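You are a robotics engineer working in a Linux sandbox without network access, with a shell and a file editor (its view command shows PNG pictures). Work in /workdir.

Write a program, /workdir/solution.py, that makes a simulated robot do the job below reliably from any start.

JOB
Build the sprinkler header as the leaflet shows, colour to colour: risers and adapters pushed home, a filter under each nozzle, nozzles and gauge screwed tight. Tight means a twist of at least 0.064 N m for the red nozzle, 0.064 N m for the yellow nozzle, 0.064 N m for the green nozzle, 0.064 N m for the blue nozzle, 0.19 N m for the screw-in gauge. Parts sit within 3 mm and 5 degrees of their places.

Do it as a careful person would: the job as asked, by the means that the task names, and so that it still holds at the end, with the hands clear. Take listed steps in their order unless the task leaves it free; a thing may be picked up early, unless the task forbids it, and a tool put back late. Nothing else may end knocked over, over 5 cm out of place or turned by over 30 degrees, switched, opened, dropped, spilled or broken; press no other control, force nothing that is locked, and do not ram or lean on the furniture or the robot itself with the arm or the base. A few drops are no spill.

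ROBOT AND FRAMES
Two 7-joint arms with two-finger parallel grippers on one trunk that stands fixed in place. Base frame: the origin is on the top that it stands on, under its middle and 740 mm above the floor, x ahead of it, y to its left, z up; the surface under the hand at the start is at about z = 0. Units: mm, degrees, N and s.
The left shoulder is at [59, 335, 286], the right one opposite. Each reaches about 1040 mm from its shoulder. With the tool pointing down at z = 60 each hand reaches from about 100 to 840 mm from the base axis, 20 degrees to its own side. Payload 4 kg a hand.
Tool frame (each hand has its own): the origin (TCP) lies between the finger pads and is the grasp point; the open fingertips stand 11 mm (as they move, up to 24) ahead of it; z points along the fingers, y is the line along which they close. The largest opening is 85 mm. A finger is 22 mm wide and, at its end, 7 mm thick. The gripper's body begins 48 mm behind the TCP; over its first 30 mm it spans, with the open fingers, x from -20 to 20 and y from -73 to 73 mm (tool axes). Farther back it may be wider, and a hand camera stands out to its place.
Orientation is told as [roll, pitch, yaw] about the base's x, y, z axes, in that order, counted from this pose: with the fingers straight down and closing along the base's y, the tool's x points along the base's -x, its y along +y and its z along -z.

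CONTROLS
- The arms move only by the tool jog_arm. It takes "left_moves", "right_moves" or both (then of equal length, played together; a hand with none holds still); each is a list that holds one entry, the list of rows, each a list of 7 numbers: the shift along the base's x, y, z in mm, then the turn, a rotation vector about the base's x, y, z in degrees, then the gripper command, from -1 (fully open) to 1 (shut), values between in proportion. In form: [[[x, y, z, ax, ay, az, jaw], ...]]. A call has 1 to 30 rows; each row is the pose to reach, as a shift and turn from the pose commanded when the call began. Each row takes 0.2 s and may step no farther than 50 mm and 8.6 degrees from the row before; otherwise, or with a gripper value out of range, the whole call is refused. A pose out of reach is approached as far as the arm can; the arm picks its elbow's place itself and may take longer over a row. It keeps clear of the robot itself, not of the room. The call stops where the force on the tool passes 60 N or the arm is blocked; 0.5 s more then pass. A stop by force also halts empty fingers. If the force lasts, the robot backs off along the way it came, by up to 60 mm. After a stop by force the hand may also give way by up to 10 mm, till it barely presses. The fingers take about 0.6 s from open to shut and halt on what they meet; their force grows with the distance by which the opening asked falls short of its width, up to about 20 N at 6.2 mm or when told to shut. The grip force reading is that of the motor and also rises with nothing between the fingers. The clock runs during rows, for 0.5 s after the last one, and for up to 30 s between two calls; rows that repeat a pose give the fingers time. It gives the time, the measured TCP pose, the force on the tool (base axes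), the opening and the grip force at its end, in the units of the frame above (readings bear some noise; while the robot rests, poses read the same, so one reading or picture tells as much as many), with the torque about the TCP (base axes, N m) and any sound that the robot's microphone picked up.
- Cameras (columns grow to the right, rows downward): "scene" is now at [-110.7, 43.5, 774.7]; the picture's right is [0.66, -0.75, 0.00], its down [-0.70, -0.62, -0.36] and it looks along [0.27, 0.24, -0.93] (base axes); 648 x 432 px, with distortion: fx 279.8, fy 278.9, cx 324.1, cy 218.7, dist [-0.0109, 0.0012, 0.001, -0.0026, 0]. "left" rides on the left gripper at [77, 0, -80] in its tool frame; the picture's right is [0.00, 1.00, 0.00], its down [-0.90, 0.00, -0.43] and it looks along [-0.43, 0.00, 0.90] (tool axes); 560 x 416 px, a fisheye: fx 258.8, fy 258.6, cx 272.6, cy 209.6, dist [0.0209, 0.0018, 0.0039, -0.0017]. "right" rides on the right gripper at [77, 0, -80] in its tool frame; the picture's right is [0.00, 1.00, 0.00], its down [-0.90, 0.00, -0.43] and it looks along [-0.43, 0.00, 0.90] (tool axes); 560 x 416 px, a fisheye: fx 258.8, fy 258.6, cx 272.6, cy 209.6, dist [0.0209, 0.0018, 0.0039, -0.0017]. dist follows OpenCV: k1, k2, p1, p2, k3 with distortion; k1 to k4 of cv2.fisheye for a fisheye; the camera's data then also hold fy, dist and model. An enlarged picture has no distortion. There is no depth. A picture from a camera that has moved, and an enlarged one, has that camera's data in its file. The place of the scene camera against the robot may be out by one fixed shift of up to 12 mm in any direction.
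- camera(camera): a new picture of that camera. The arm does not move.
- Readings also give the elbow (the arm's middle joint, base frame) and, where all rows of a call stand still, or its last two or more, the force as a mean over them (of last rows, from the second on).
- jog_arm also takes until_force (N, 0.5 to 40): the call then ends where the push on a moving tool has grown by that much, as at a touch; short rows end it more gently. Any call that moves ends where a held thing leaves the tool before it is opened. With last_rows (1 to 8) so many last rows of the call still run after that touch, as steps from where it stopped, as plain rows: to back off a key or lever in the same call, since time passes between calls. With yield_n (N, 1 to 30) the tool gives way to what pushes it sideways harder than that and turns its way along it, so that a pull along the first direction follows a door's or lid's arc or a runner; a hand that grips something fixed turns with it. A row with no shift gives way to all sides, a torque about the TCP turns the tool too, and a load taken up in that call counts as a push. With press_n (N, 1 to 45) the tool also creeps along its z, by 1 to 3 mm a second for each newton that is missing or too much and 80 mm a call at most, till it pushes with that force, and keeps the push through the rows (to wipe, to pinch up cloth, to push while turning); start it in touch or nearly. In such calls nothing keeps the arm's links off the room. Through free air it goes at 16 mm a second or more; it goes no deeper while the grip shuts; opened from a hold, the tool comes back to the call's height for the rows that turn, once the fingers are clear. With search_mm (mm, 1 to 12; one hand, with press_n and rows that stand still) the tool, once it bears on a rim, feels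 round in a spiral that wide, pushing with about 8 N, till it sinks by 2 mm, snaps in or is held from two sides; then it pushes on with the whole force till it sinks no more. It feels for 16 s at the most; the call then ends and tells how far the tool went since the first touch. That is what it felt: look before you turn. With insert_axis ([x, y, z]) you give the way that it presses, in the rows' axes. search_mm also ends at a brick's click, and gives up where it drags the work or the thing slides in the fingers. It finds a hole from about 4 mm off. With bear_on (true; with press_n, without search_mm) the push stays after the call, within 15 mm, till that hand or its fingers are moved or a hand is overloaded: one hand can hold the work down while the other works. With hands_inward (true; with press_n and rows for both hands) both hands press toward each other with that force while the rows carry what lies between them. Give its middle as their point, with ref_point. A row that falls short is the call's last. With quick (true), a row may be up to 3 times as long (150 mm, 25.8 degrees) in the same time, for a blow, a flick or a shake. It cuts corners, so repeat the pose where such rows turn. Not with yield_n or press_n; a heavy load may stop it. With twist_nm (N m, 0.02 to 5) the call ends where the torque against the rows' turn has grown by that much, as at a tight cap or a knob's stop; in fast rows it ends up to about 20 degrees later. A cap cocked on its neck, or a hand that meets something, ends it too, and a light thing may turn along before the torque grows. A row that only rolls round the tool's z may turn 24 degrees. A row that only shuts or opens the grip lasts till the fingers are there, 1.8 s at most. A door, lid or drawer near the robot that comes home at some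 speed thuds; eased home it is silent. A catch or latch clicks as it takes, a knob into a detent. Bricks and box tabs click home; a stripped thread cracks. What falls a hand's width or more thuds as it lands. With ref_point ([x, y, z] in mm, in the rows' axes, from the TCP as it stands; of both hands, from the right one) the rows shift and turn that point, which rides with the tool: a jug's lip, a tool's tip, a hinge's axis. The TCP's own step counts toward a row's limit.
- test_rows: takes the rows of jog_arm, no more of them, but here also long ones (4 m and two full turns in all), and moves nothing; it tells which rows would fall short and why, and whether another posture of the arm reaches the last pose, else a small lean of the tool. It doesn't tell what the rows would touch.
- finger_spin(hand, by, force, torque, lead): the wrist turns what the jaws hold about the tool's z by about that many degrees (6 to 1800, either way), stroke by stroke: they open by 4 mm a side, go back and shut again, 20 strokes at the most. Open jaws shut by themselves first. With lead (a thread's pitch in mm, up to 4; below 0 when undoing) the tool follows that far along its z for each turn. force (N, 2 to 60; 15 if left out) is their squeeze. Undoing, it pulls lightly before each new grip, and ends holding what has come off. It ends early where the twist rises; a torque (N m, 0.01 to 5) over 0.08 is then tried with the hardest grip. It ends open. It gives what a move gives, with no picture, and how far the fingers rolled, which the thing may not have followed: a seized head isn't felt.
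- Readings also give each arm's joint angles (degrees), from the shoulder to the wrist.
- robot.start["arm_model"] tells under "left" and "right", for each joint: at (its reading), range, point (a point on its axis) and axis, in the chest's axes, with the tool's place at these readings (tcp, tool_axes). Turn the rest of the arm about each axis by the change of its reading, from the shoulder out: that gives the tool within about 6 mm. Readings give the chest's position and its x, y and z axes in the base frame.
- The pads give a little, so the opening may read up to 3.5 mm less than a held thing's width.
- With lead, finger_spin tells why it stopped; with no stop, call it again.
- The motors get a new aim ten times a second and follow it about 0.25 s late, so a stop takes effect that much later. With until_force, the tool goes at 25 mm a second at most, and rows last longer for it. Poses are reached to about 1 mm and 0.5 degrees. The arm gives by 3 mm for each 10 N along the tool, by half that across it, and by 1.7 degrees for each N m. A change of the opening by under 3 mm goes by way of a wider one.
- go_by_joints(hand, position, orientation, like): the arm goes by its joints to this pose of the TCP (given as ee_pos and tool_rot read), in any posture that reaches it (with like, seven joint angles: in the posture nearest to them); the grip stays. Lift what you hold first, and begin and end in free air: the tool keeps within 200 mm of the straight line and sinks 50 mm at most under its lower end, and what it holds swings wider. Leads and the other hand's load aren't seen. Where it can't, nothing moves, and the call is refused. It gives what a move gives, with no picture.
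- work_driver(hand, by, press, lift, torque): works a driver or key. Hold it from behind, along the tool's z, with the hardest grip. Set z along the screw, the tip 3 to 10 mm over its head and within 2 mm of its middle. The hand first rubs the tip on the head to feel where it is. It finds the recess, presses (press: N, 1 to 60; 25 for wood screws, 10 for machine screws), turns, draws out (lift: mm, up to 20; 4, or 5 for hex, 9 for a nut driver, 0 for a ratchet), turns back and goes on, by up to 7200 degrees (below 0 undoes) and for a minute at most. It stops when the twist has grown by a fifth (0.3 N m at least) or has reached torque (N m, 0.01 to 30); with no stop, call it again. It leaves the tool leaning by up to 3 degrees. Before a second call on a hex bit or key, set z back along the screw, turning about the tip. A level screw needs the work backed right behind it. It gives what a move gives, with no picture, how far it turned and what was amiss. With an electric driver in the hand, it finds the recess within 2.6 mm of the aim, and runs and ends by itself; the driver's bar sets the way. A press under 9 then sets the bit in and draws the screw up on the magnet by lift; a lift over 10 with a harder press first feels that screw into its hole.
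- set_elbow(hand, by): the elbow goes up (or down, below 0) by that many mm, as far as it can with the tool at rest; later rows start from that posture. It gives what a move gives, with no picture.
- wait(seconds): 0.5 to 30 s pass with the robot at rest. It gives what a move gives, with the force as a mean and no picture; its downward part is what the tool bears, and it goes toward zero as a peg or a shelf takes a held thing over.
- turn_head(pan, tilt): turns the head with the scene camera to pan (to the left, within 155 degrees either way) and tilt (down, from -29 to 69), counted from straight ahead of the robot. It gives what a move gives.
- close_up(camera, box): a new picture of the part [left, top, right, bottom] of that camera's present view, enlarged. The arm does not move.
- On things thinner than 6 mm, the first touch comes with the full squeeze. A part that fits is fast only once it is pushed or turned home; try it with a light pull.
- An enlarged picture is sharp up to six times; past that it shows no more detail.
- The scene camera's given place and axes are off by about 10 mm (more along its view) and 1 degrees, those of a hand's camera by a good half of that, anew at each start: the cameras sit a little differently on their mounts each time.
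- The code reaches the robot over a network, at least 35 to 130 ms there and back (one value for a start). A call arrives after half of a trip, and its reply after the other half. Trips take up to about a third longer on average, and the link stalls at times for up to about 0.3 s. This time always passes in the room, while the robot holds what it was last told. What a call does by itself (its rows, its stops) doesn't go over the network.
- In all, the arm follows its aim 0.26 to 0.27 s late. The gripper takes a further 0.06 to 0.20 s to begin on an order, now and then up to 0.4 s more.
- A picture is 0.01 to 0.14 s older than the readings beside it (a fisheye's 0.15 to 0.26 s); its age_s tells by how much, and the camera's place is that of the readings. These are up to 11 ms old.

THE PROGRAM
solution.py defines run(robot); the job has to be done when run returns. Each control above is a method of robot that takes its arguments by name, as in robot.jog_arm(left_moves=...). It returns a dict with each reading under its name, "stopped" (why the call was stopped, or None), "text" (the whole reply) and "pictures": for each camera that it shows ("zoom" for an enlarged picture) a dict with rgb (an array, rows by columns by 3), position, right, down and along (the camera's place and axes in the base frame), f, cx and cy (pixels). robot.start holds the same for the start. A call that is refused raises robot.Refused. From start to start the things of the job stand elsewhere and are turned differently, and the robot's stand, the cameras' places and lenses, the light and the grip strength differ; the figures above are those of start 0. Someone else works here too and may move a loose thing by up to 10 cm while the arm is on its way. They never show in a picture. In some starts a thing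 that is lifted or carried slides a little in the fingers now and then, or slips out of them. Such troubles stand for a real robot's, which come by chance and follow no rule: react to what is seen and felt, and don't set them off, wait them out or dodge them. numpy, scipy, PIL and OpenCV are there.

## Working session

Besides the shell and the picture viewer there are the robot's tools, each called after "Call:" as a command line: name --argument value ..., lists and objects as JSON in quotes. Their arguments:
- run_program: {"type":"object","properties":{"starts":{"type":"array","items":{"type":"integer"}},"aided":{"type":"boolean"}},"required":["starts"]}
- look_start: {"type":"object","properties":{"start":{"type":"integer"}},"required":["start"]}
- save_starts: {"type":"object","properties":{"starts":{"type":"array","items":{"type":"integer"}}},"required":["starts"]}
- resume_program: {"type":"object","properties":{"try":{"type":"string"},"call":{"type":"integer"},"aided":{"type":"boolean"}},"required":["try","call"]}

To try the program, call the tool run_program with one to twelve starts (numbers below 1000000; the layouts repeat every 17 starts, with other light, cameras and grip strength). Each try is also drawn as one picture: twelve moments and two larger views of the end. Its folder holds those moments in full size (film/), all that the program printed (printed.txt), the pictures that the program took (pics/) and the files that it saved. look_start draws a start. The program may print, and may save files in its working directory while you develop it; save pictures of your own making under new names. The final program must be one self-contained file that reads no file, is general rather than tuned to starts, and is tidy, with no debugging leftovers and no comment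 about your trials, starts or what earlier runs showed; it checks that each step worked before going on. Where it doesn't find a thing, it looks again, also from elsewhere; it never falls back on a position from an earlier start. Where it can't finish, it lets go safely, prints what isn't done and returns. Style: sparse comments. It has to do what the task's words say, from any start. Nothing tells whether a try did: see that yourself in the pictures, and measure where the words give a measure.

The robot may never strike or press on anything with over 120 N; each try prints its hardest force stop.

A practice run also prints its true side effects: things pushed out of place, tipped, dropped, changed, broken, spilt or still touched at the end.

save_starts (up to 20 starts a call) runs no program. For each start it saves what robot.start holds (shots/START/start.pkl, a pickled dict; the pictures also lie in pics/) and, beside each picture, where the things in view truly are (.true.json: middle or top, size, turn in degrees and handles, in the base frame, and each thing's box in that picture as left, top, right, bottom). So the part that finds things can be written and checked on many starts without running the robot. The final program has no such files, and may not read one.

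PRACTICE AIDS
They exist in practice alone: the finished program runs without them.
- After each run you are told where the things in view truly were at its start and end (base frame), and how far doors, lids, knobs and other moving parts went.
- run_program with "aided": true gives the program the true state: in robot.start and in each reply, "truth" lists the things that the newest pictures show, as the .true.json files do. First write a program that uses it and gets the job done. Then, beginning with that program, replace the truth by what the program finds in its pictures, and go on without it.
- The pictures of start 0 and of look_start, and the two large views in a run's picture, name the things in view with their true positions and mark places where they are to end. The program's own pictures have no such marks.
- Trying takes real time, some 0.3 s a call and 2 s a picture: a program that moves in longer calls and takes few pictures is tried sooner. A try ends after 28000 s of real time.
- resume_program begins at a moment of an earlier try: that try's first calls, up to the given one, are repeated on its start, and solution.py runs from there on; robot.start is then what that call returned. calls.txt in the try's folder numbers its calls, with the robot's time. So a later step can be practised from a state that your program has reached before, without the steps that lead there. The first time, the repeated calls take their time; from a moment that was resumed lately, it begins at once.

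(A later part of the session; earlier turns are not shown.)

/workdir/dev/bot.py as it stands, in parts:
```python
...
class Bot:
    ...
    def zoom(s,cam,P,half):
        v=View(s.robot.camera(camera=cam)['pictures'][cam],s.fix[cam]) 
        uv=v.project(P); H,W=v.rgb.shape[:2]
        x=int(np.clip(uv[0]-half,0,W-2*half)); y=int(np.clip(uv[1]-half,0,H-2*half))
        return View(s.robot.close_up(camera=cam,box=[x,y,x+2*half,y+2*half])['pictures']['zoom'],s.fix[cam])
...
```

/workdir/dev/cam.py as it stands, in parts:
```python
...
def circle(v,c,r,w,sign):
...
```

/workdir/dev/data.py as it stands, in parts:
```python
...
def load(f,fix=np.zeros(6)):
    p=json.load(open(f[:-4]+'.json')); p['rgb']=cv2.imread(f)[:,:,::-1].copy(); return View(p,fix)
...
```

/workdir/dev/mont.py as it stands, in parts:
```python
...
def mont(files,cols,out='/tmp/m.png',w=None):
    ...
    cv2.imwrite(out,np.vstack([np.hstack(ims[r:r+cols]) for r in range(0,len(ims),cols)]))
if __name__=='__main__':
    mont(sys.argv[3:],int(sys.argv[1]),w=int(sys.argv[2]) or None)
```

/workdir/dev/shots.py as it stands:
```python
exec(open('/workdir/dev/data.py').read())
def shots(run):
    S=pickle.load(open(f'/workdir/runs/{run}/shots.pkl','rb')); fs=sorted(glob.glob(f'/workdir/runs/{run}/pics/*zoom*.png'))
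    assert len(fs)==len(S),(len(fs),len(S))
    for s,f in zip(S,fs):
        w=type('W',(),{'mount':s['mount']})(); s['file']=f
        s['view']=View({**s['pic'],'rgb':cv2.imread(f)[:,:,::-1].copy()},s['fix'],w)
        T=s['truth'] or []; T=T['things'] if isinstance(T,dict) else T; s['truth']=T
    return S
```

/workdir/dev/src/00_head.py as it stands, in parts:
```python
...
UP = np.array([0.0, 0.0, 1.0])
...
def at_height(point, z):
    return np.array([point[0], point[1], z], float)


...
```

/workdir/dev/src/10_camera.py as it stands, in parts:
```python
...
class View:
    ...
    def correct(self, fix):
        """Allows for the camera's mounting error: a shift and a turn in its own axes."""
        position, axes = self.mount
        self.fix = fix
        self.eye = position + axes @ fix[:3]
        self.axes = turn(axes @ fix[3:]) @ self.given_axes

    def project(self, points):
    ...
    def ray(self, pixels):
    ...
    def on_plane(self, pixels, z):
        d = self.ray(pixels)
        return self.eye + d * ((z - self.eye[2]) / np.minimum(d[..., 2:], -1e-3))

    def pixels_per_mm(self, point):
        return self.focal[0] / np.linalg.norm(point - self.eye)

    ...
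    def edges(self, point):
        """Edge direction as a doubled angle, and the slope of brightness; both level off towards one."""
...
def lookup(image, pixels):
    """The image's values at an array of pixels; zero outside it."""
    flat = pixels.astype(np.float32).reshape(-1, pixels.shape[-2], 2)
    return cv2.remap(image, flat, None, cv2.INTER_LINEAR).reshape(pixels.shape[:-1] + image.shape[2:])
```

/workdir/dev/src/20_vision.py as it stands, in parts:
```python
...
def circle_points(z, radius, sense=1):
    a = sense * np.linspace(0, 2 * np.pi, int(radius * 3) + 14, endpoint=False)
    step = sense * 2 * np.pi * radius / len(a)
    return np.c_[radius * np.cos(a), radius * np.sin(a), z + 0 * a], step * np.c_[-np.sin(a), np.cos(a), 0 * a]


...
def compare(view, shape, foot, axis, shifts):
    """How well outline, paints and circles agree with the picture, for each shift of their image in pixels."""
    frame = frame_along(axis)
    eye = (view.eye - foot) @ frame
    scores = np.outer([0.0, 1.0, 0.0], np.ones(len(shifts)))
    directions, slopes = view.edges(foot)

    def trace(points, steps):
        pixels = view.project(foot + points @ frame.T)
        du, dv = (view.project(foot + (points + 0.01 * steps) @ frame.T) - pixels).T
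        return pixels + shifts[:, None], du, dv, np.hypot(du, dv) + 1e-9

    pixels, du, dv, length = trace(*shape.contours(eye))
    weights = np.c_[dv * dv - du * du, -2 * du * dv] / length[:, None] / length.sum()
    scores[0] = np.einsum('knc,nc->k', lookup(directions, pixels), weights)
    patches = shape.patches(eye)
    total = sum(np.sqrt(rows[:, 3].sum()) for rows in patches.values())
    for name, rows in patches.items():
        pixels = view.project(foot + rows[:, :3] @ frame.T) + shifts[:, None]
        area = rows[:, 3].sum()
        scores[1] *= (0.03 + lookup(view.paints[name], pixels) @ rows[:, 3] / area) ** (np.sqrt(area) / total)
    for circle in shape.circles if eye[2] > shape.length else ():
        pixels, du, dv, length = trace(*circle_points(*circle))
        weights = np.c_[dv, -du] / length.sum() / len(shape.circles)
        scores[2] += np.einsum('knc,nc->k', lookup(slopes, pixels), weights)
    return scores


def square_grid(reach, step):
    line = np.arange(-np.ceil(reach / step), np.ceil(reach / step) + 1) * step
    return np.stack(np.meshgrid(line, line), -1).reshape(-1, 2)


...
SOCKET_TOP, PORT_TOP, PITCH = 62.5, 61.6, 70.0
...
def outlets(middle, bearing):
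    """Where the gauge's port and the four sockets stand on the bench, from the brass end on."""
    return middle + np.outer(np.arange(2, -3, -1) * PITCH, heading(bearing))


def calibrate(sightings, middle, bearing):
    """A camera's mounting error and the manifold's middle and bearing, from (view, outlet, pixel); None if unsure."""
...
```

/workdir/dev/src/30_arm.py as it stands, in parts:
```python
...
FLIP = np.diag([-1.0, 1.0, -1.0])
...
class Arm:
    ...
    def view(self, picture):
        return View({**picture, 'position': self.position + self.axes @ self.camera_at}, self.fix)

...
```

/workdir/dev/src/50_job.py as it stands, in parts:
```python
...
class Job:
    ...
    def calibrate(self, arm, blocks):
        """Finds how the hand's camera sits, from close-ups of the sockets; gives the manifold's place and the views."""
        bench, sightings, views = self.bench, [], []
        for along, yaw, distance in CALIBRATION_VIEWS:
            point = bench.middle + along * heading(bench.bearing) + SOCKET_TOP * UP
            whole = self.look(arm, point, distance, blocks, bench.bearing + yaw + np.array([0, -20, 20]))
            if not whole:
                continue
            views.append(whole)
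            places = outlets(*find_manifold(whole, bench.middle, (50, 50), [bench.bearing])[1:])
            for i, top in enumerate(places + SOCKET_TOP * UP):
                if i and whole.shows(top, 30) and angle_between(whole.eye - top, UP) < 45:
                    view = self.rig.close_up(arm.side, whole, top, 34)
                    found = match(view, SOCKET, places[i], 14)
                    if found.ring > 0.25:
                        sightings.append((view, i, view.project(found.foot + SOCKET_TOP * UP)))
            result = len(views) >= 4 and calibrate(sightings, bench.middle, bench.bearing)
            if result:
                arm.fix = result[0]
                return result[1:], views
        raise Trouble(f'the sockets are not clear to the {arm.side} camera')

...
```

View /tmp/m.png

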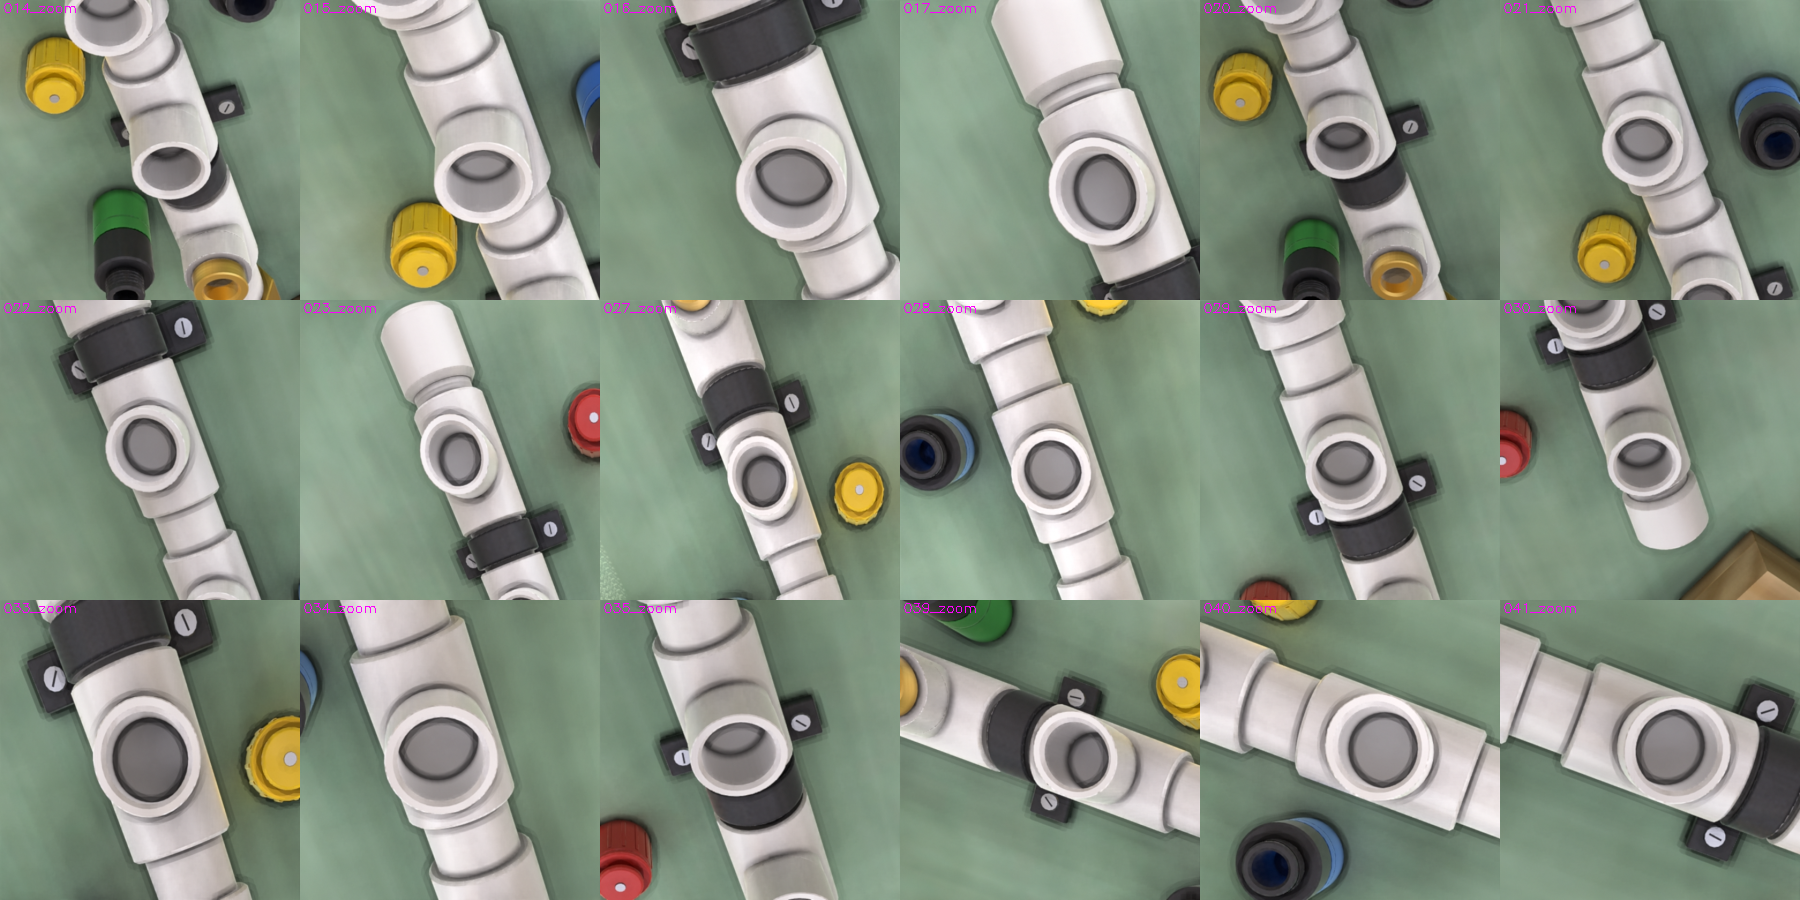

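```bash
cd /workdir && python3 - <<'E'
import cv2,glob,numpy as np
fs=['runs/019_start2/pics/%03d_zoom.png'%n for n in (15,16,17,28,33,40)]
for s in (1,14,16):
    g=sorted(glob.glob(f'runs/019_start{s}/pics/*zoom.png')); fs+=[g[2],g[5]]
ims=[]
for f in fs:
    im=cv2.imread(f); h,w=im.shape[:2]; print(im.shape)
    ims.append(cv2.resize(im[h//2-150:h//2+150,w//2-150:w//2+150],(450,450),interpolation=cv2.INTER_CUBIC))
cv2.imwrite('/tmp/m.png',np.vstack([np.hstack(ims[i:i+4]) for i in (0,4,8)]))
E
```

```text
(560, 560, 3)
(560, 560, 3)
(560, 560, 3)
(560, 560, 3)
(560, 560, 3)
(560, 560, 3)
(560, 560, 3)
(560, 560, 3)
(560, 560, 3)
(560, 560, 3)
(560, 560, 3)
(560, 560, 3)
```

View /tmp/m.png

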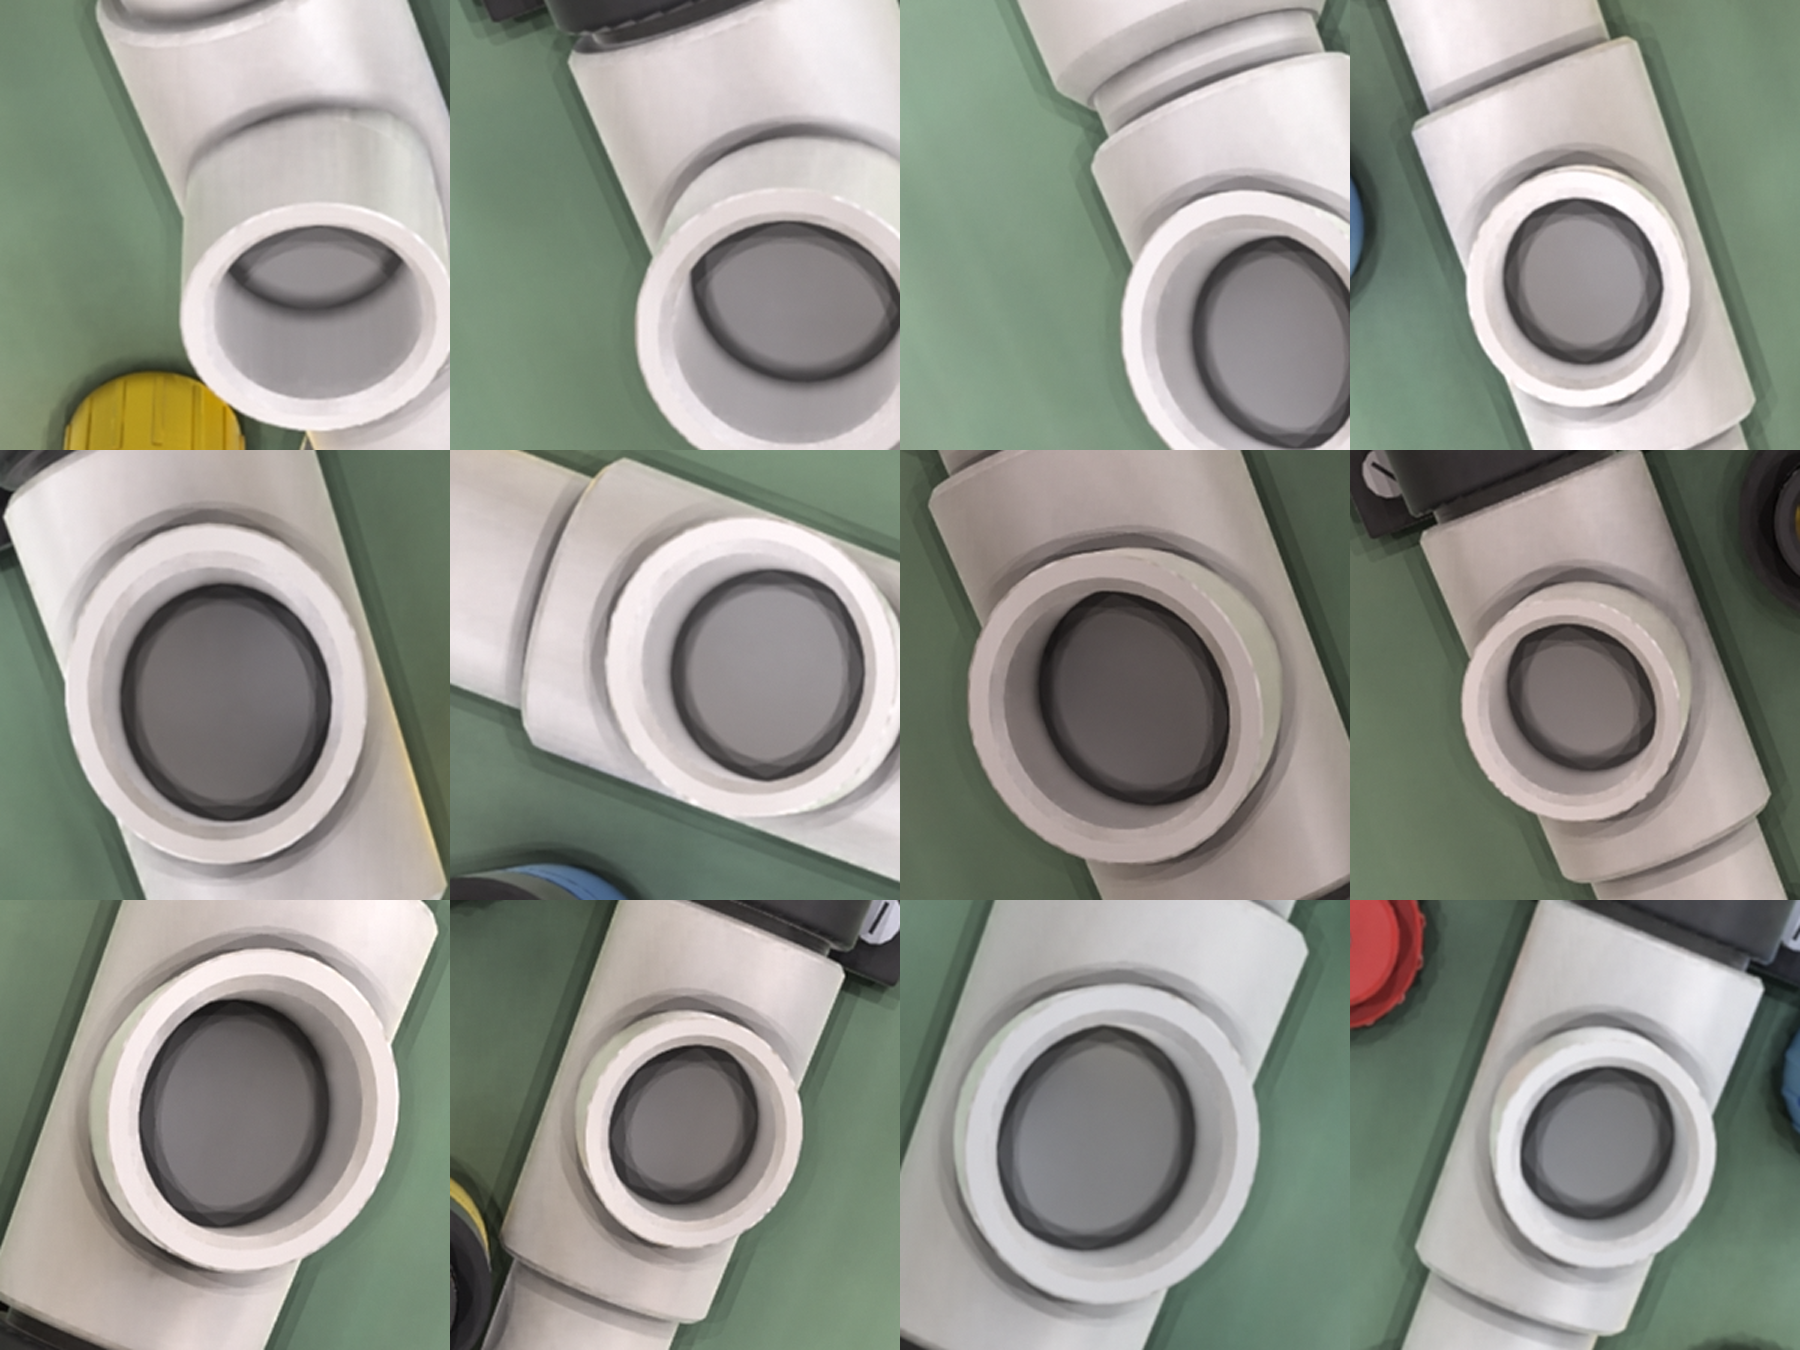

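```bash
cd /workdir && cat > /tmp/c1.py <<'E'
exec(open('/workdir/dev/shots.py').read())
TR={1:(250,80),2:(250,80),14:(250,-220),16:(250,380)}
def sock_scores(view,foot,shifts,circles):
    slopes=view.edges(foot)[1]; out=[]
    for z,r,sense in circles:
        P,S=circle_points(z,r,sense); P=P+foot
        if z<60:
            thru=P+(view.eye-P)*((61.2-z)/(view.eye[2]-z)); m=np.linalg.norm((thru-foot)[:,:2],axis=1)<10.7
        else: m=np.ones(len(P),bool)
        px=view.project(P); du,dv=(view.project(P+0.01*S)-px).T
        w=np.c_[dv,-du]*m[:,None]/np.hypot(du,dv).sum()
        out.append(np.einsum('knc,nc->k',lookup(slopes,px+shifts[:,None]),w))
    return np.array(out)
C=[(62.5,14,1),(62.5,12.0,-1),(61.2,10.7,-1),(47.5,10.7,-1)]
def find(view,foot,reach=14,C=C,W=((1,0.3,1,1),(1,0.5,1,0.3),(1,0.5,1,0))):
    pixels=reach*view.pixels_per_mm(foot); coarse=max(1,pixels/40)
    for (span,step),w in zip(((pixels,coarse),(2.5*coarse,0.6),(0.6,0.15)),W):
        sh=square_grid(span,step); sc=sock_scores(view,foot,sh,C); b=np.argmax(np.array(w)@sc)
        foot=at_height(view.on_plane(view.project(foot+62.5*UP)+sh[b],62.5),0)
    return foot,sc[:,b]
def sets():
    for s in TR:
        S=shots(f'019_start{s}'); groups={}
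        W={}
        for x in S:
            key=tuple(x['mount'][0].round(2)); x['view'].whole=W.setdefault(key,x['view'].whole)
        # split by arm from log
        side={}
        for l in open(f'/workdir/runs/019_start{s}/log.txt'):
            w=l.split()
            if len(w)>2 and w[1]=='close_up': side[int(w[0])]=w[2]
        for x in S: groups.setdefault(side[x['n']],[]).append(x)
        for a,g in groups.items(): yield s,a,g
if __name__=='__main__':
  for s,a,g in sets():
    mid=at_height(TR[s],0); O=outlets(mid,90); sg=[]; scs=[]
    for x in g:
        v=x['view']; v.correct(np.zeros(6)); i=np.argmin(np.linalg.norm((O-x['point'])[:,:2],axis=1))
        f,sc=find(v,at_height(x['point'],0)); sg.append((v,i,v.project(f+62.5*UP))); scs.append(sc)
    r=calibrate(sg,mid+[5,5,0],90)
    print(s,a,len(g),r)
    tops=outlets(at_height(r[1],62.5),r[2])
    e=np.array([np.linalg.norm(v.project(tops[i])-px)/v.pixels_per_mm(tops[i]) for v,i,px in sg])
    print('  ',e); print('  ',np.mean(scs,0),np.min(scs,0))
E
OMP_NUM_THREADS=1 timeout 500 python3 /tmp/c1.py
```

```text
1 left 19 (array([-2.05,  3.03,  3.85,  0.29,  0.17, -0.28]), array([249.68,  80.41,   0.  ]), np.float64(90.18152620371802))
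   [0.23 0.47 0.37 0.24 0.37 0.42 0.28 0.21 0.06 0.07 0.08 0.7  0.08 0.17 0.49 0.17 0.33 0.46 0.72]
   [0.53 0.46 0.62 0.34] [0.34 0.32 0.47 0.15]
1 right 15 (array([ 3.52, -2.39, -0.71, -0.56,  0.28, -0.7 ]), array([249.28,  80.35,   0.  ]), np.float64(90.40227318509113))
   [0.12 0.03 0.03 0.05 0.14 0.1  0.13 0.14 0.12 0.17 0.26 0.25 0.09 0.3  0.66]
   [0.67 0.47 0.7  0.36] [0.58 0.3  0.47 0.14]
2 left 27 (array([ 2.76, -0.1 , 10.82, -0.49, -0.11, -0.14]), array([250.48,  80.31,   0.  ]), np.float64(89.8759682002364))
   [0.2  1.91 2.14 1.91 0.65 0.2  0.34 1.45 0.81 0.23 0.37 1.21 0.94 1.12 0.45 0.45 2.56 0.09 0.1  0.15 0.81 0.78 0.12 0.4  1.48 0.38 0.14]
   [0.27 0.37 0.48 0.14] [ 0.06  0.11  0.12 -0.21]
2 right 18 (array([-1.53, -3.1 ,  7.09,  0.12, -0.18, -0.26]), array([249.58,  80.51,   0.  ]), np.float64(90.43375503398376))
   [0.36 0.67 0.41 0.07 0.91 0.5  0.06 0.9  0.14 0.19 0.93 1.14 0.27 0.08 0.38 0.58 0.42 0.83]
   [0.29 0.34 0.48 0.17] [ 0.18  0.12  0.15 -0.18]
14 right 14 NoneTraceback (most recent call last):
  File "/tmp/c1.py", line 42, in <module>
    tops=outlets(at_height(r[1],62.5),r[2])
                           ~^^^
TypeError: 'NoneType' object is not subscriptable
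```

```bash
cd /workdir && cat > /tmp/c2.py <<'E'
__name__='x'
exec(open('/tmp/c1.py').read())
for s,a,g in sets():
    if (s,a)!=(int(sys.argv[1]),sys.argv[2]): continue
    ims=[]
    for x in g[:18]:
        v=x['view']; v.correct(np.zeros(6))
        f,sc=find(v,at_height(x['point'],0)); im=v.rgb[:,:,::-1].copy()
        for z,r,_ in C:
            for q in v.project(f+circle_points(z,r)[0]).round().astype(int): cv2.circle(im,tuple(q.tolist()),1,(255,0,255),-1)
        c=v.project(f+62.5*UP).astype(int); im=cv2.getRectSubPix(im,(300,300),tuple(map(float,c)))
        cv2.putText(im,str(sc.round(2)),(3,14),0,0.5,(0,0,255),1); ims.append(im); print(v.size,v.focal,v.pixels_per_mm(f))
    mont(ims,6)
E
OMP_NUM_THREADS=1 timeout 500 python3 /tmp/c2.py 2 left
```

```text
[560 560] [1325.2 1325.2] 3.9458338264442645
[560 560] [1478.7 1478.7] 5.00904465928484
[560 560] [1452.6 1452.6] 5.384685739568692
[560 560] [1104.8 1104.8] 4.201698294425665
[560 560] [1486.4 1486.4] 3.9532925127599245
[560 560] [1486.4 1486.4] 4.233046626162997
[560 560] [1320.6 1320.6] 3.87939658992628
[560 560] [995.7 995.7] 2.889142719469862
[560 560] [947.2 947.2] 2.7806128480427326
[560 560] [1285.2 1285.2] 3.8252978063278116
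[560 560] [1467.4 1467.4] 4.2296006987236066
[560 560] [1478.7 1478.7] 3.9751401851424015
[560 560] [1180.8 1180.8] 4.535604911959799
[560 560] [1463.7 1463.7] 5.472438511468774
[560 560] [1443.5 1443.5] 4.91787448836859
[560 560] [1079.8 1079.8] 3.5822177077483137
[560 560] [1386. 1386.] 4.889769173605339
[560 560] [1458.1 1458.1] 5.125935004186961
```

View /tmp/m.png

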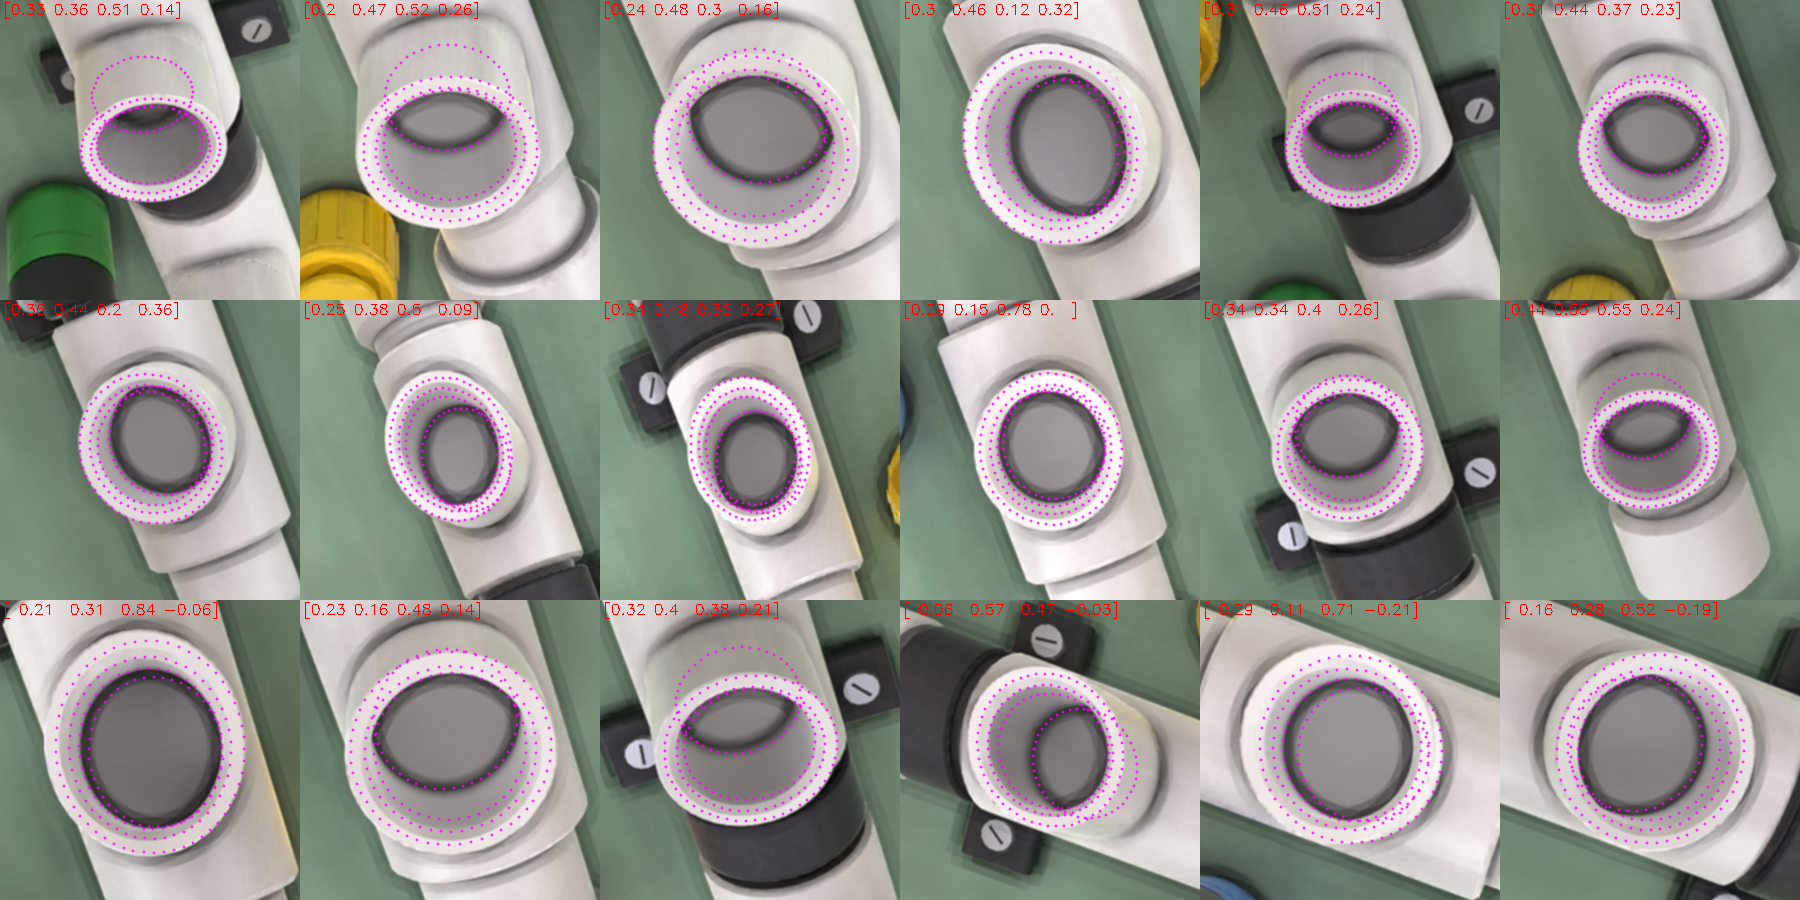

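```bash
cd /workdir && cat > /tmp/c3.py <<'E'
__name__='x'
exec(open('/tmp/c1.py').read())
def solve(sightings, middle, bearing, x0=None):
    spread = np.array([8, 8, 8, 0.8, 0.8, 0.8, 50, 50, 10])
    start = np.r_[np.zeros(6), middle[:2], bearing]
    def errors(x):
        tops = outlets(at_height(x[6:8], SOCKET_TOP), x[8])
        for view, _, _ in sightings: view.correct(x[:6])
        misses = [(view.project(tops[i]) - pixel) / view.pixels_per_mm(tops[i]) for view, i, pixel in sightings]
        return np.r_[np.ravel(misses), 0.05 * (x - start) / spread]
    x = least_squares(errors, start, loss='soft_l1', f_scale=0.3).x
    return x, np.linalg.norm(errors(x)[:-9].reshape(-1,2),axis=1)
res={}
for s,a,g in sets():
    mid=at_height(TR[s],0); O=outlets(mid,90); x=None
    for it in range(4):
        sg=[]; scs=[]
        for k in g:
            v=k['view']; i=np.argmin(np.linalg.norm((O-k['point'])[:,:2],axis=1))
            if x is None: v.correct(np.zeros(6)); f,sc=find(v,at_height(k['point'],0))
            else: v.correct(x[:6]); f,sc=find(v,outlets(at_height(x[6:8],0),x[8])[i],4)
            sg.append((v,i,v.project(f+62.5*UP))); scs.append(sc)
        x,e=solve(sg,mid+[5,5,0],90)
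        print(s,a,it,x,'med %.2f max %.2f'%(np.median(e),e.max()),np.mean(scs,0))
    res[s,a]=x
pickle.dump(res,open('/tmp/fix19.pkl','wb'))
E
OMP_NUM_THREADS=1 timeout 550 python3 /tmp/c3.py
```

```text
1 left 0 [ -2.76   3.2    3.86   0.33   0.34  -0.38 249.53  80.41  90.35] med 0.28 max 0.71 [0.53 0.46 0.62 0.34]
1 left 1 [ -2.32   3.06   3.83   0.3    0.24  -0.32 249.64  80.39  90.26] med 0.32 max 0.71 [0.65 0.51 0.69 0.35]
1 left 2 [ -2.17   3.01   3.82   0.29   0.2   -0.29 249.67  80.37  90.22] med 0.33 max 0.71 [0.65 0.51 0.69 0.35]
1 left 3 [ -2.15   3.04   3.82   0.3    0.19  -0.3  249.66  80.37  90.22] med 0.32 max 0.70 [0.65 0.51 0.68 0.35]
1 right 0 [  3.25  -2.38  -0.83  -0.57   0.34  -0.72 249.26  80.38  90.44] med 0.15 max 0.52 [0.67 0.47 0.7  0.36]
1 right 1 [  3.4   -2.34  -0.83  -0.56   0.3   -0.68 249.28  80.36  90.4 ] med 0.15 max 0.45 [0.67 0.49 0.69 0.37]
1 right 2 [  3.38  -2.34  -0.83  -0.56   0.31  -0.69 249.28  80.36  90.42] med 0.14 max 0.47 [0.67 0.49 0.69 0.37]
1 right 3 [  3.36  -2.37  -0.83  -0.57   0.32  -0.7  249.27  80.37  90.42] med 0.14 max 0.46 [0.67 0.49 0.69 0.37]
2 left 0 [  1.66   1.63  11.05  -0.13   0.16  -0.29 250.17  80.25  90.06] med 0.63 max 2.45 [0.27 0.37 0.48 0.14]
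2 left 1 [  1.06   2.48  12.22   0.06   0.31  -0.38 249.64  80.1   90.11] med 0.40 max 0.81 [0.63 0.49 0.67 0.37]
2 left 2 [  1.07   2.49  12.22   0.06   0.31  -0.38 249.65  80.1   90.11] med 0.38 max 0.78 [0.65 0.49 0.68 0.37]
2 left 3 [  1.07   2.46  12.21   0.06   0.31  -0.37 249.66  80.1   90.11] med 0.38 max 0.79 [0.66 0.49 0.68 0.37]
2 right 0 [ -1.43  -3.16   7.14   0.11  -0.21  -0.22 249.66  80.48  90.34] med 0.50 max 1.01 [0.29 0.34 0.48 0.17]
2 right 1 [ -1.45  -3.05   8.33   0.23  -0.18  -0.05 249.74  80.17  90.05] med 0.16 max 0.39 [0.67 0.48 0.64 0.39]
2 right 2 [ -1.28  -3.06   8.37   0.23  -0.22  -0.01 249.78  80.18  90.  ] med 0.17 max 0.40 [0.7  0.49 0.67 0.39]
2 right 3 [ -1.24  -3.08   8.36   0.22  -0.23  -0.   249.79  80.17  89.99] med 0.17 max 0.40 [0.7  0.49 0.67 0.39]
14 right 0 [  -3.69   -1.75    1.48    0.34    0.31   -0.18  249.41 -219.6    90.36] med 0.16 max 0.45 [0.62 0.47 0.65 0.34]
14 right 1 [  -3.93   -1.77    1.52    0.34    0.37   -0.24  249.38 -219.61   90.43] med 0.16 max 0.40 [0.72 0.5  0.74 0.35]
14 right 2 [  -3.96   -1.75    1.53    0.35    0.37   -0.24  249.38 -219.61   90.43] med 0.15 max 0.41 [0.72 0.5  0.74 0.35]
14 right 3 [  -3.95   -1.78    1.52    0.34    0.37   -0.23  249.39 -219.61   90.42] med 0.16 max 0.41 [0.72 0.5  0.74 0.35]
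14 left 0 [   7.16   -2.05   -4.8    -0.6    -2.34    1.18  250.86 -219.42   87.85] med 0.24 max 0.54 [0.65 0.4  0.72 0.36]
14 left 1 [   8.82   -2.58   -4.75   -0.71   -2.73    1.44  251.   -219.47   87.47] med 0.24 max 0.51 [0.64 0.48 0.72 0.33]
14 left 2 [   9.21   -2.74   -4.74   -0.74   -2.83    1.51  251.05 -219.47   87.36] med 0.24 max 0.53 [0.64 0.48 0.72 0.31]
14 left 3 [   8.77   -2.6    -4.75   -0.71   -2.72    1.43  251.   -219.47   87.48] med 0.25 max 0.52 [0.64 0.48 0.71 0.31]
16 left 0 [  0.99  -1.48   2.03   0.22  -0.4    0.17 250.04 380.09  89.73] med 0.07 max 0.18 [0.57 0.42 0.63 0.36]
16 left 1 [  1.02  -1.47   2.05   0.23  -0.4    0.17 250.05 380.1   89.73] med 0.06 max 0.14 [0.65 0.43 0.67 0.35]
16 left 2 [  1.03  -1.44   2.05   0.23  -0.41   0.16 250.04 380.1   89.73] med 0.06 max 0.13 [0.65 0.43 0.67 0.35]
16 left 3 [  1.07  -1.46   2.04   0.23  -0.42   0.17 250.06 380.1   89.71] med 0.06 max 0.13 [0.65 0.43 0.67 0.35]
16 right 0 [ -7.16   7.25   6.11   0.64   0.66  -0.78 249.72 380.59  90.68] med 0.25 max 0.51 [0.47 0.39 0.6  0.36]
16 right 1 [ -7.38   7.07   6.14   0.6    0.71  -0.81 249.7  380.54  90.72] med 0.20 max 0.55 [0.64 0.47 0.66 0.39]
16 right 2 [ -7.39   7.07   6.16   0.61   0.72  -0.82 249.69 380.55  90.72] med 0.19 max 0.55 [0.64 0.47 0.66 0.38]
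16 right 3 [ -7.39   7.09   6.16   0.61   0.72  -0.82 249.68 380.55  90.72] med 0.20 max 0.59 [0.64 0.47 0.66 0.38]
```

```bash
cd /workdir && cat > /tmp/c4.py <<'E'
__name__='x'
exec(open('/tmp/c1.py').read())
res=pickle.load(open('/tmp/fix19.pkl','rb')); out={}
for s,a,g in sets():
    x=res[s,a]; O=outlets(at_height(x[6:8],0),x[8]); rows=[]
    print(s,a,x)
    last=None
    for k in g:
        v=k['view']; i=np.argmin(np.linalg.norm((O-k['point'])[:,:2],axis=1))
        v.correct(x[:6]); f,sc=find(v,O[i],4); px=v.project(f+62.5*UP)
        v.correct(np.zeros(6)); d=v.ray(px)@v.mount[1]
        rows.append(dict(i=i,d=d,mount=v.mount,pose=k['pose'],n=k['n']))
        if v.whole is not last:
            last=v.whole; print('\n   ',v.mount[0].round(),Rotation.from_matrix(k['pose'][1]@FLIP).as_euler('xyz',degrees=True).round(),end=' ')
        print(i,(f-O[i])[:2],end=' ')
    print(); out[s,a]=rows
pickle.dump(out,open('/tmp/rays19.pkl','wb'))
E
OMP_NUM_THREADS=1 timeout 550 python3 /tmp/c4.py; cat runs/019_start2/pics/010_left.json runs/019_start2/pics/014_zoom.json 2>/dev/null | tr -d ' \n' | cut -c1-1200
```

```text
1 left [ -2.15   3.04   3.82   0.3    0.19  -0.3  249.66  80.37  90.22]

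    [208. -69. 260.] [ 0. -0. 70.] 2 [ 0.02 -0.38] 3 [-0.04 -0.38] 4 [ 0.02 -0.3 ] 
    [198. -23. 336.] [-0.  0. 70.] 1 [-0.    0.36] 2 [0.   0.48] 3 [0.12 0.42] 4 [0.19 0.11] 
    [266.  90. 335.] [   0.    0. -110.] 1 [-0.07  0.2 ] 2 [-0.02  0.11] 3 [-0.02 -0.06] 4 [0.03 0.09] 
    [257. 135. 260.] [   0.    0. -110.] 1 [ 0.05 -0.3 ] 2 [-0.05 -0.03] 3 [-0.12  0.15] 4 [-0.07  0.75] 
    [248.  39. 282.] [  -0.   15. -160.] 1 [0.13 0.04] 2 [ 0.09 -0.11] 3 [ 0.05 -0.49] 4 [-0.02 -0.66] 
1 right [  3.36  -2.37  -0.83  -0.57   0.32  -0.7  249.27  80.37  90.42]

    [257. -69. 260.] [  0.   0. 110.] 2 [0.11 0.14] 3 [ 0.01 -0.02] 4 [ 0.04 -0.01] 
    [266. -24. 335.] [  0.   0. 110.] 1 [ 0.01 -0.04] 2 [-0.07  0.11] 3 [-0.03  0.08] 4 [-0.02 -0.12] 
    [265.  91. 336.] [   0.    0. -110.] 1 [-0.04  0.08] 2 [-0.09 -0.06] 3 [ 0.03 -0.25] 4 [ 0.05 -0.35] 
    [255. 135. 260.] [   0.    0. -110.] 1 [ 0.18 -0.09] 2 [-0.    0.06] 3 [-0.02  0.25] 4 [0.06 0.57] 
2 left [  1.07   2.46  12.21   0.06   0.31  -0.37 249.66  80.1   90.11]

    [212. -57. 260.] [ 0.  0. 70.] 1 [-0.08 -0.96] 2 [-0.12 -0.69] 3 [-0.09 -0.54] 4 [ 0.05 -0.21] 
    [203. -11. 337.] [ 0.  0. 70.] 1 [-0.17  0.57] 2 [0.09 0.69] 3 [0.08 0.65] 4 [0.18 0.44] 
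    [270. 102. 335.] [   0.    0. -110.] 1 [-0.02 -0.05] 2 [-0.06 -0.23] 3 [-0.06 -0.18] 4 [-0.12 -0.07] 
    [260. 147. 260.] [   0.    0. -110.] 1 [ 0.13 -0.27] 2 [0.03 0.01] 3 [-0.07  0.41] 
    [253.  51. 282.] [   0.   15. -160.] 1 [-0.24  0.28] 2 [-0.1  -0.19] 3 [-0.1  -0.42] 4 [-0.11 -0.26] 
    [309.  71. 326.] [  -0.   -0. -140.] 1 [0.02 0.46] 2 [0.17 0.36] 3 [0.23 0.31] 4 [0.28 0.44] 
    [253.  74. 281.] [ -0.  15. 160.] 1 [ 0.17 -0.12] 2 [0.01 0.02] 3 [-0.04 -0.06] 4 [ 0.02 -0.21] 
2 right [ -1.24  -3.08   8.36   0.22  -0.23  -0.   249.79  80.17  89.99]

    [261. -56. 260.] [  0.   0. 110.] 2 [-0.15  0.26] 3 [-0.06  0.11] 4 [-0.08  0.13] 
    [270. -12. 335.] [  0.   0. 110.] 1 [ 0.01 -0.03] 2 [-0.   -0.08] 3 [0.04 0.04] 4 [-0.04 -0.07] 
    [269. 102. 335.] [   0.    0. -110.] 1 [-0.03  0.01] 2 [-0.   -0.08] 3 [-0.03 -0.08] 4 [-0.03 -0.21] 
    [260. 147. 260.] [   0.    0. -110.] 1 [-0.1  -0.14] 2 [-0.15 -0.01] 3 [-0.23  0.37] 
    [306.  70. 269.] [  -0.    0. -160.] 1 [0.17 0.1 ] 2 [ 0.21 -0.04] 3 [ 0.18 -0.05] 4 [0.21 0.07] 
14 right [  -3.95   -1.78    1.52    0.34    0.37   -0.23  249.39 -219.61   90.42]

    [ 276. -349.  260.] [  0.  -0. 110.] 2 [-0.08  0.  ] 3 [-0.04 -0.01] 4 [-0.15 -0.12] 
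    [ 286. -304.  336.] [  0.   0. 110.] 1 [0.09 0.03] 2 [0.   0.15] 3 [0.13 0.19] 4 [ 0.01 -0.11] 
    [ 286. -190.  335.] [   0.    0. -110.] 1 [-0.03  0.01] 2 [-0.   -0.09] 3 [ 0.16 -0.13] 4 [ 0.18 -0.03] 
    [ 276. -145.  260.] [   0.   -0. -110.] 1 [ 0.15 -0.06] 2 [-0.37  0.15] 3 [-0.29  0.29] 
14 left [   8.77   -2.6    -4.75   -0.71   -2.72    1.43  251.   -219.47   87.48]

    [ 228. -349.  260.] [-0. -0. 70.] 2 [ 0.14 -0.57] 3 [-0.   -0.42] 4 [ 0.05 -0.09] 
    [ 219. -303.  336.] [ 0.  0. 70.] 1 [-0.09  0.18] 2 [-0.13  0.34] 3 [-0.09  0.33] 4 [0.01 0.03] 
    [ 286. -190.  336.] [   0.    0. -110.] 1 [0.03 0.33] 2 [-0.05  0.08] 3 [-0.1  -0.03] 4 [-0.08  0.03] 
    [ 276. -145.  260.] [   0.   -0. -110.] 1 [ 0.08 -0.41] 2 [ 0.05 -0.32] 3 [0.06 0.1 ] 
16 left [  1.07  -1.46   2.04   0.23  -0.42   0.17 250.06 380.1   89.71]

    [277. 239. 260.] [  0.  -0. 110.] 2 [-0.05  0.08] 3 [ 0.04 -0.12] 4 [0.   0.04] 
    [286. 283. 336.] [  0.  -0. 110.] 1 [-0.05  0.06] 2 [-0.01  0.03] 3 [0.02 0.1 ] 4 [ 0.04 -0.08] 
    [285. 398. 335.] [   0.    0. -110.] 1 [ 0.03 -0.01] 2 [ 0.02 -0.04] 3 [-0.01 -0.03] 4 [0.02 0.06] 
    [276. 443. 260.] [   0.    0. -110.] 1 [ 0.02 -0.01] 2 [-0.02 -0.06] 3 [-0.05  0.13] 
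16 right [ -7.39   7.09   6.16   0.61   0.72  -0.82 249.68 380.55  90.72]

    [276. 239. 260.] [ -0.   0. 110.] 2 [-0.28 -0.37] 3 [-0.1  -0.06] 4 [-0.08 -0.11] 
    [302. 241. 314.] [  0. -10. 110.] 1 [-0.37  0.11] 2 [ 0.21 -0.08] 3 [0.42 0.16] 4 [0.38 0.25] 
    [261. 329. 352.] [  -0.   15. -110.] 1 [0.21 0.17] 2 [0.02 0.06] 3 [0.07 0.15] 4 [-0.05 -0.05] 
    [258. 392. 272.] [   0.   15. -110.] 1 [ 0.04 -0.15] 2 [-0.14  0.09] 3 [-0.1  -0.18] 4 [-0.11 -0.18] 
{"position":[148.1,123.4,358.5],"right":[-0.9649,0.2625,-0.0007],"down":[0.258,0.9483,0.1851],"along":[0.0492,0.1785,-0.9827],"f":258.8,"cx":272.6,"cy":209.6,"fy":258.6,"dist":[0.0209,0.0018,0.0039,-0.0017],"model":"fisheye","age_s":0.243}{"position":[211.1,-56.2,260.1],"right":[-0.9395,0.3427,0.0035],"down":[0.3111,0.8479,0.4293],"along":[0.1442,0.4044,-0.9031],"f":1325.2,"cx":155.8,"cy":-198.5,"age_s":0.246}
```

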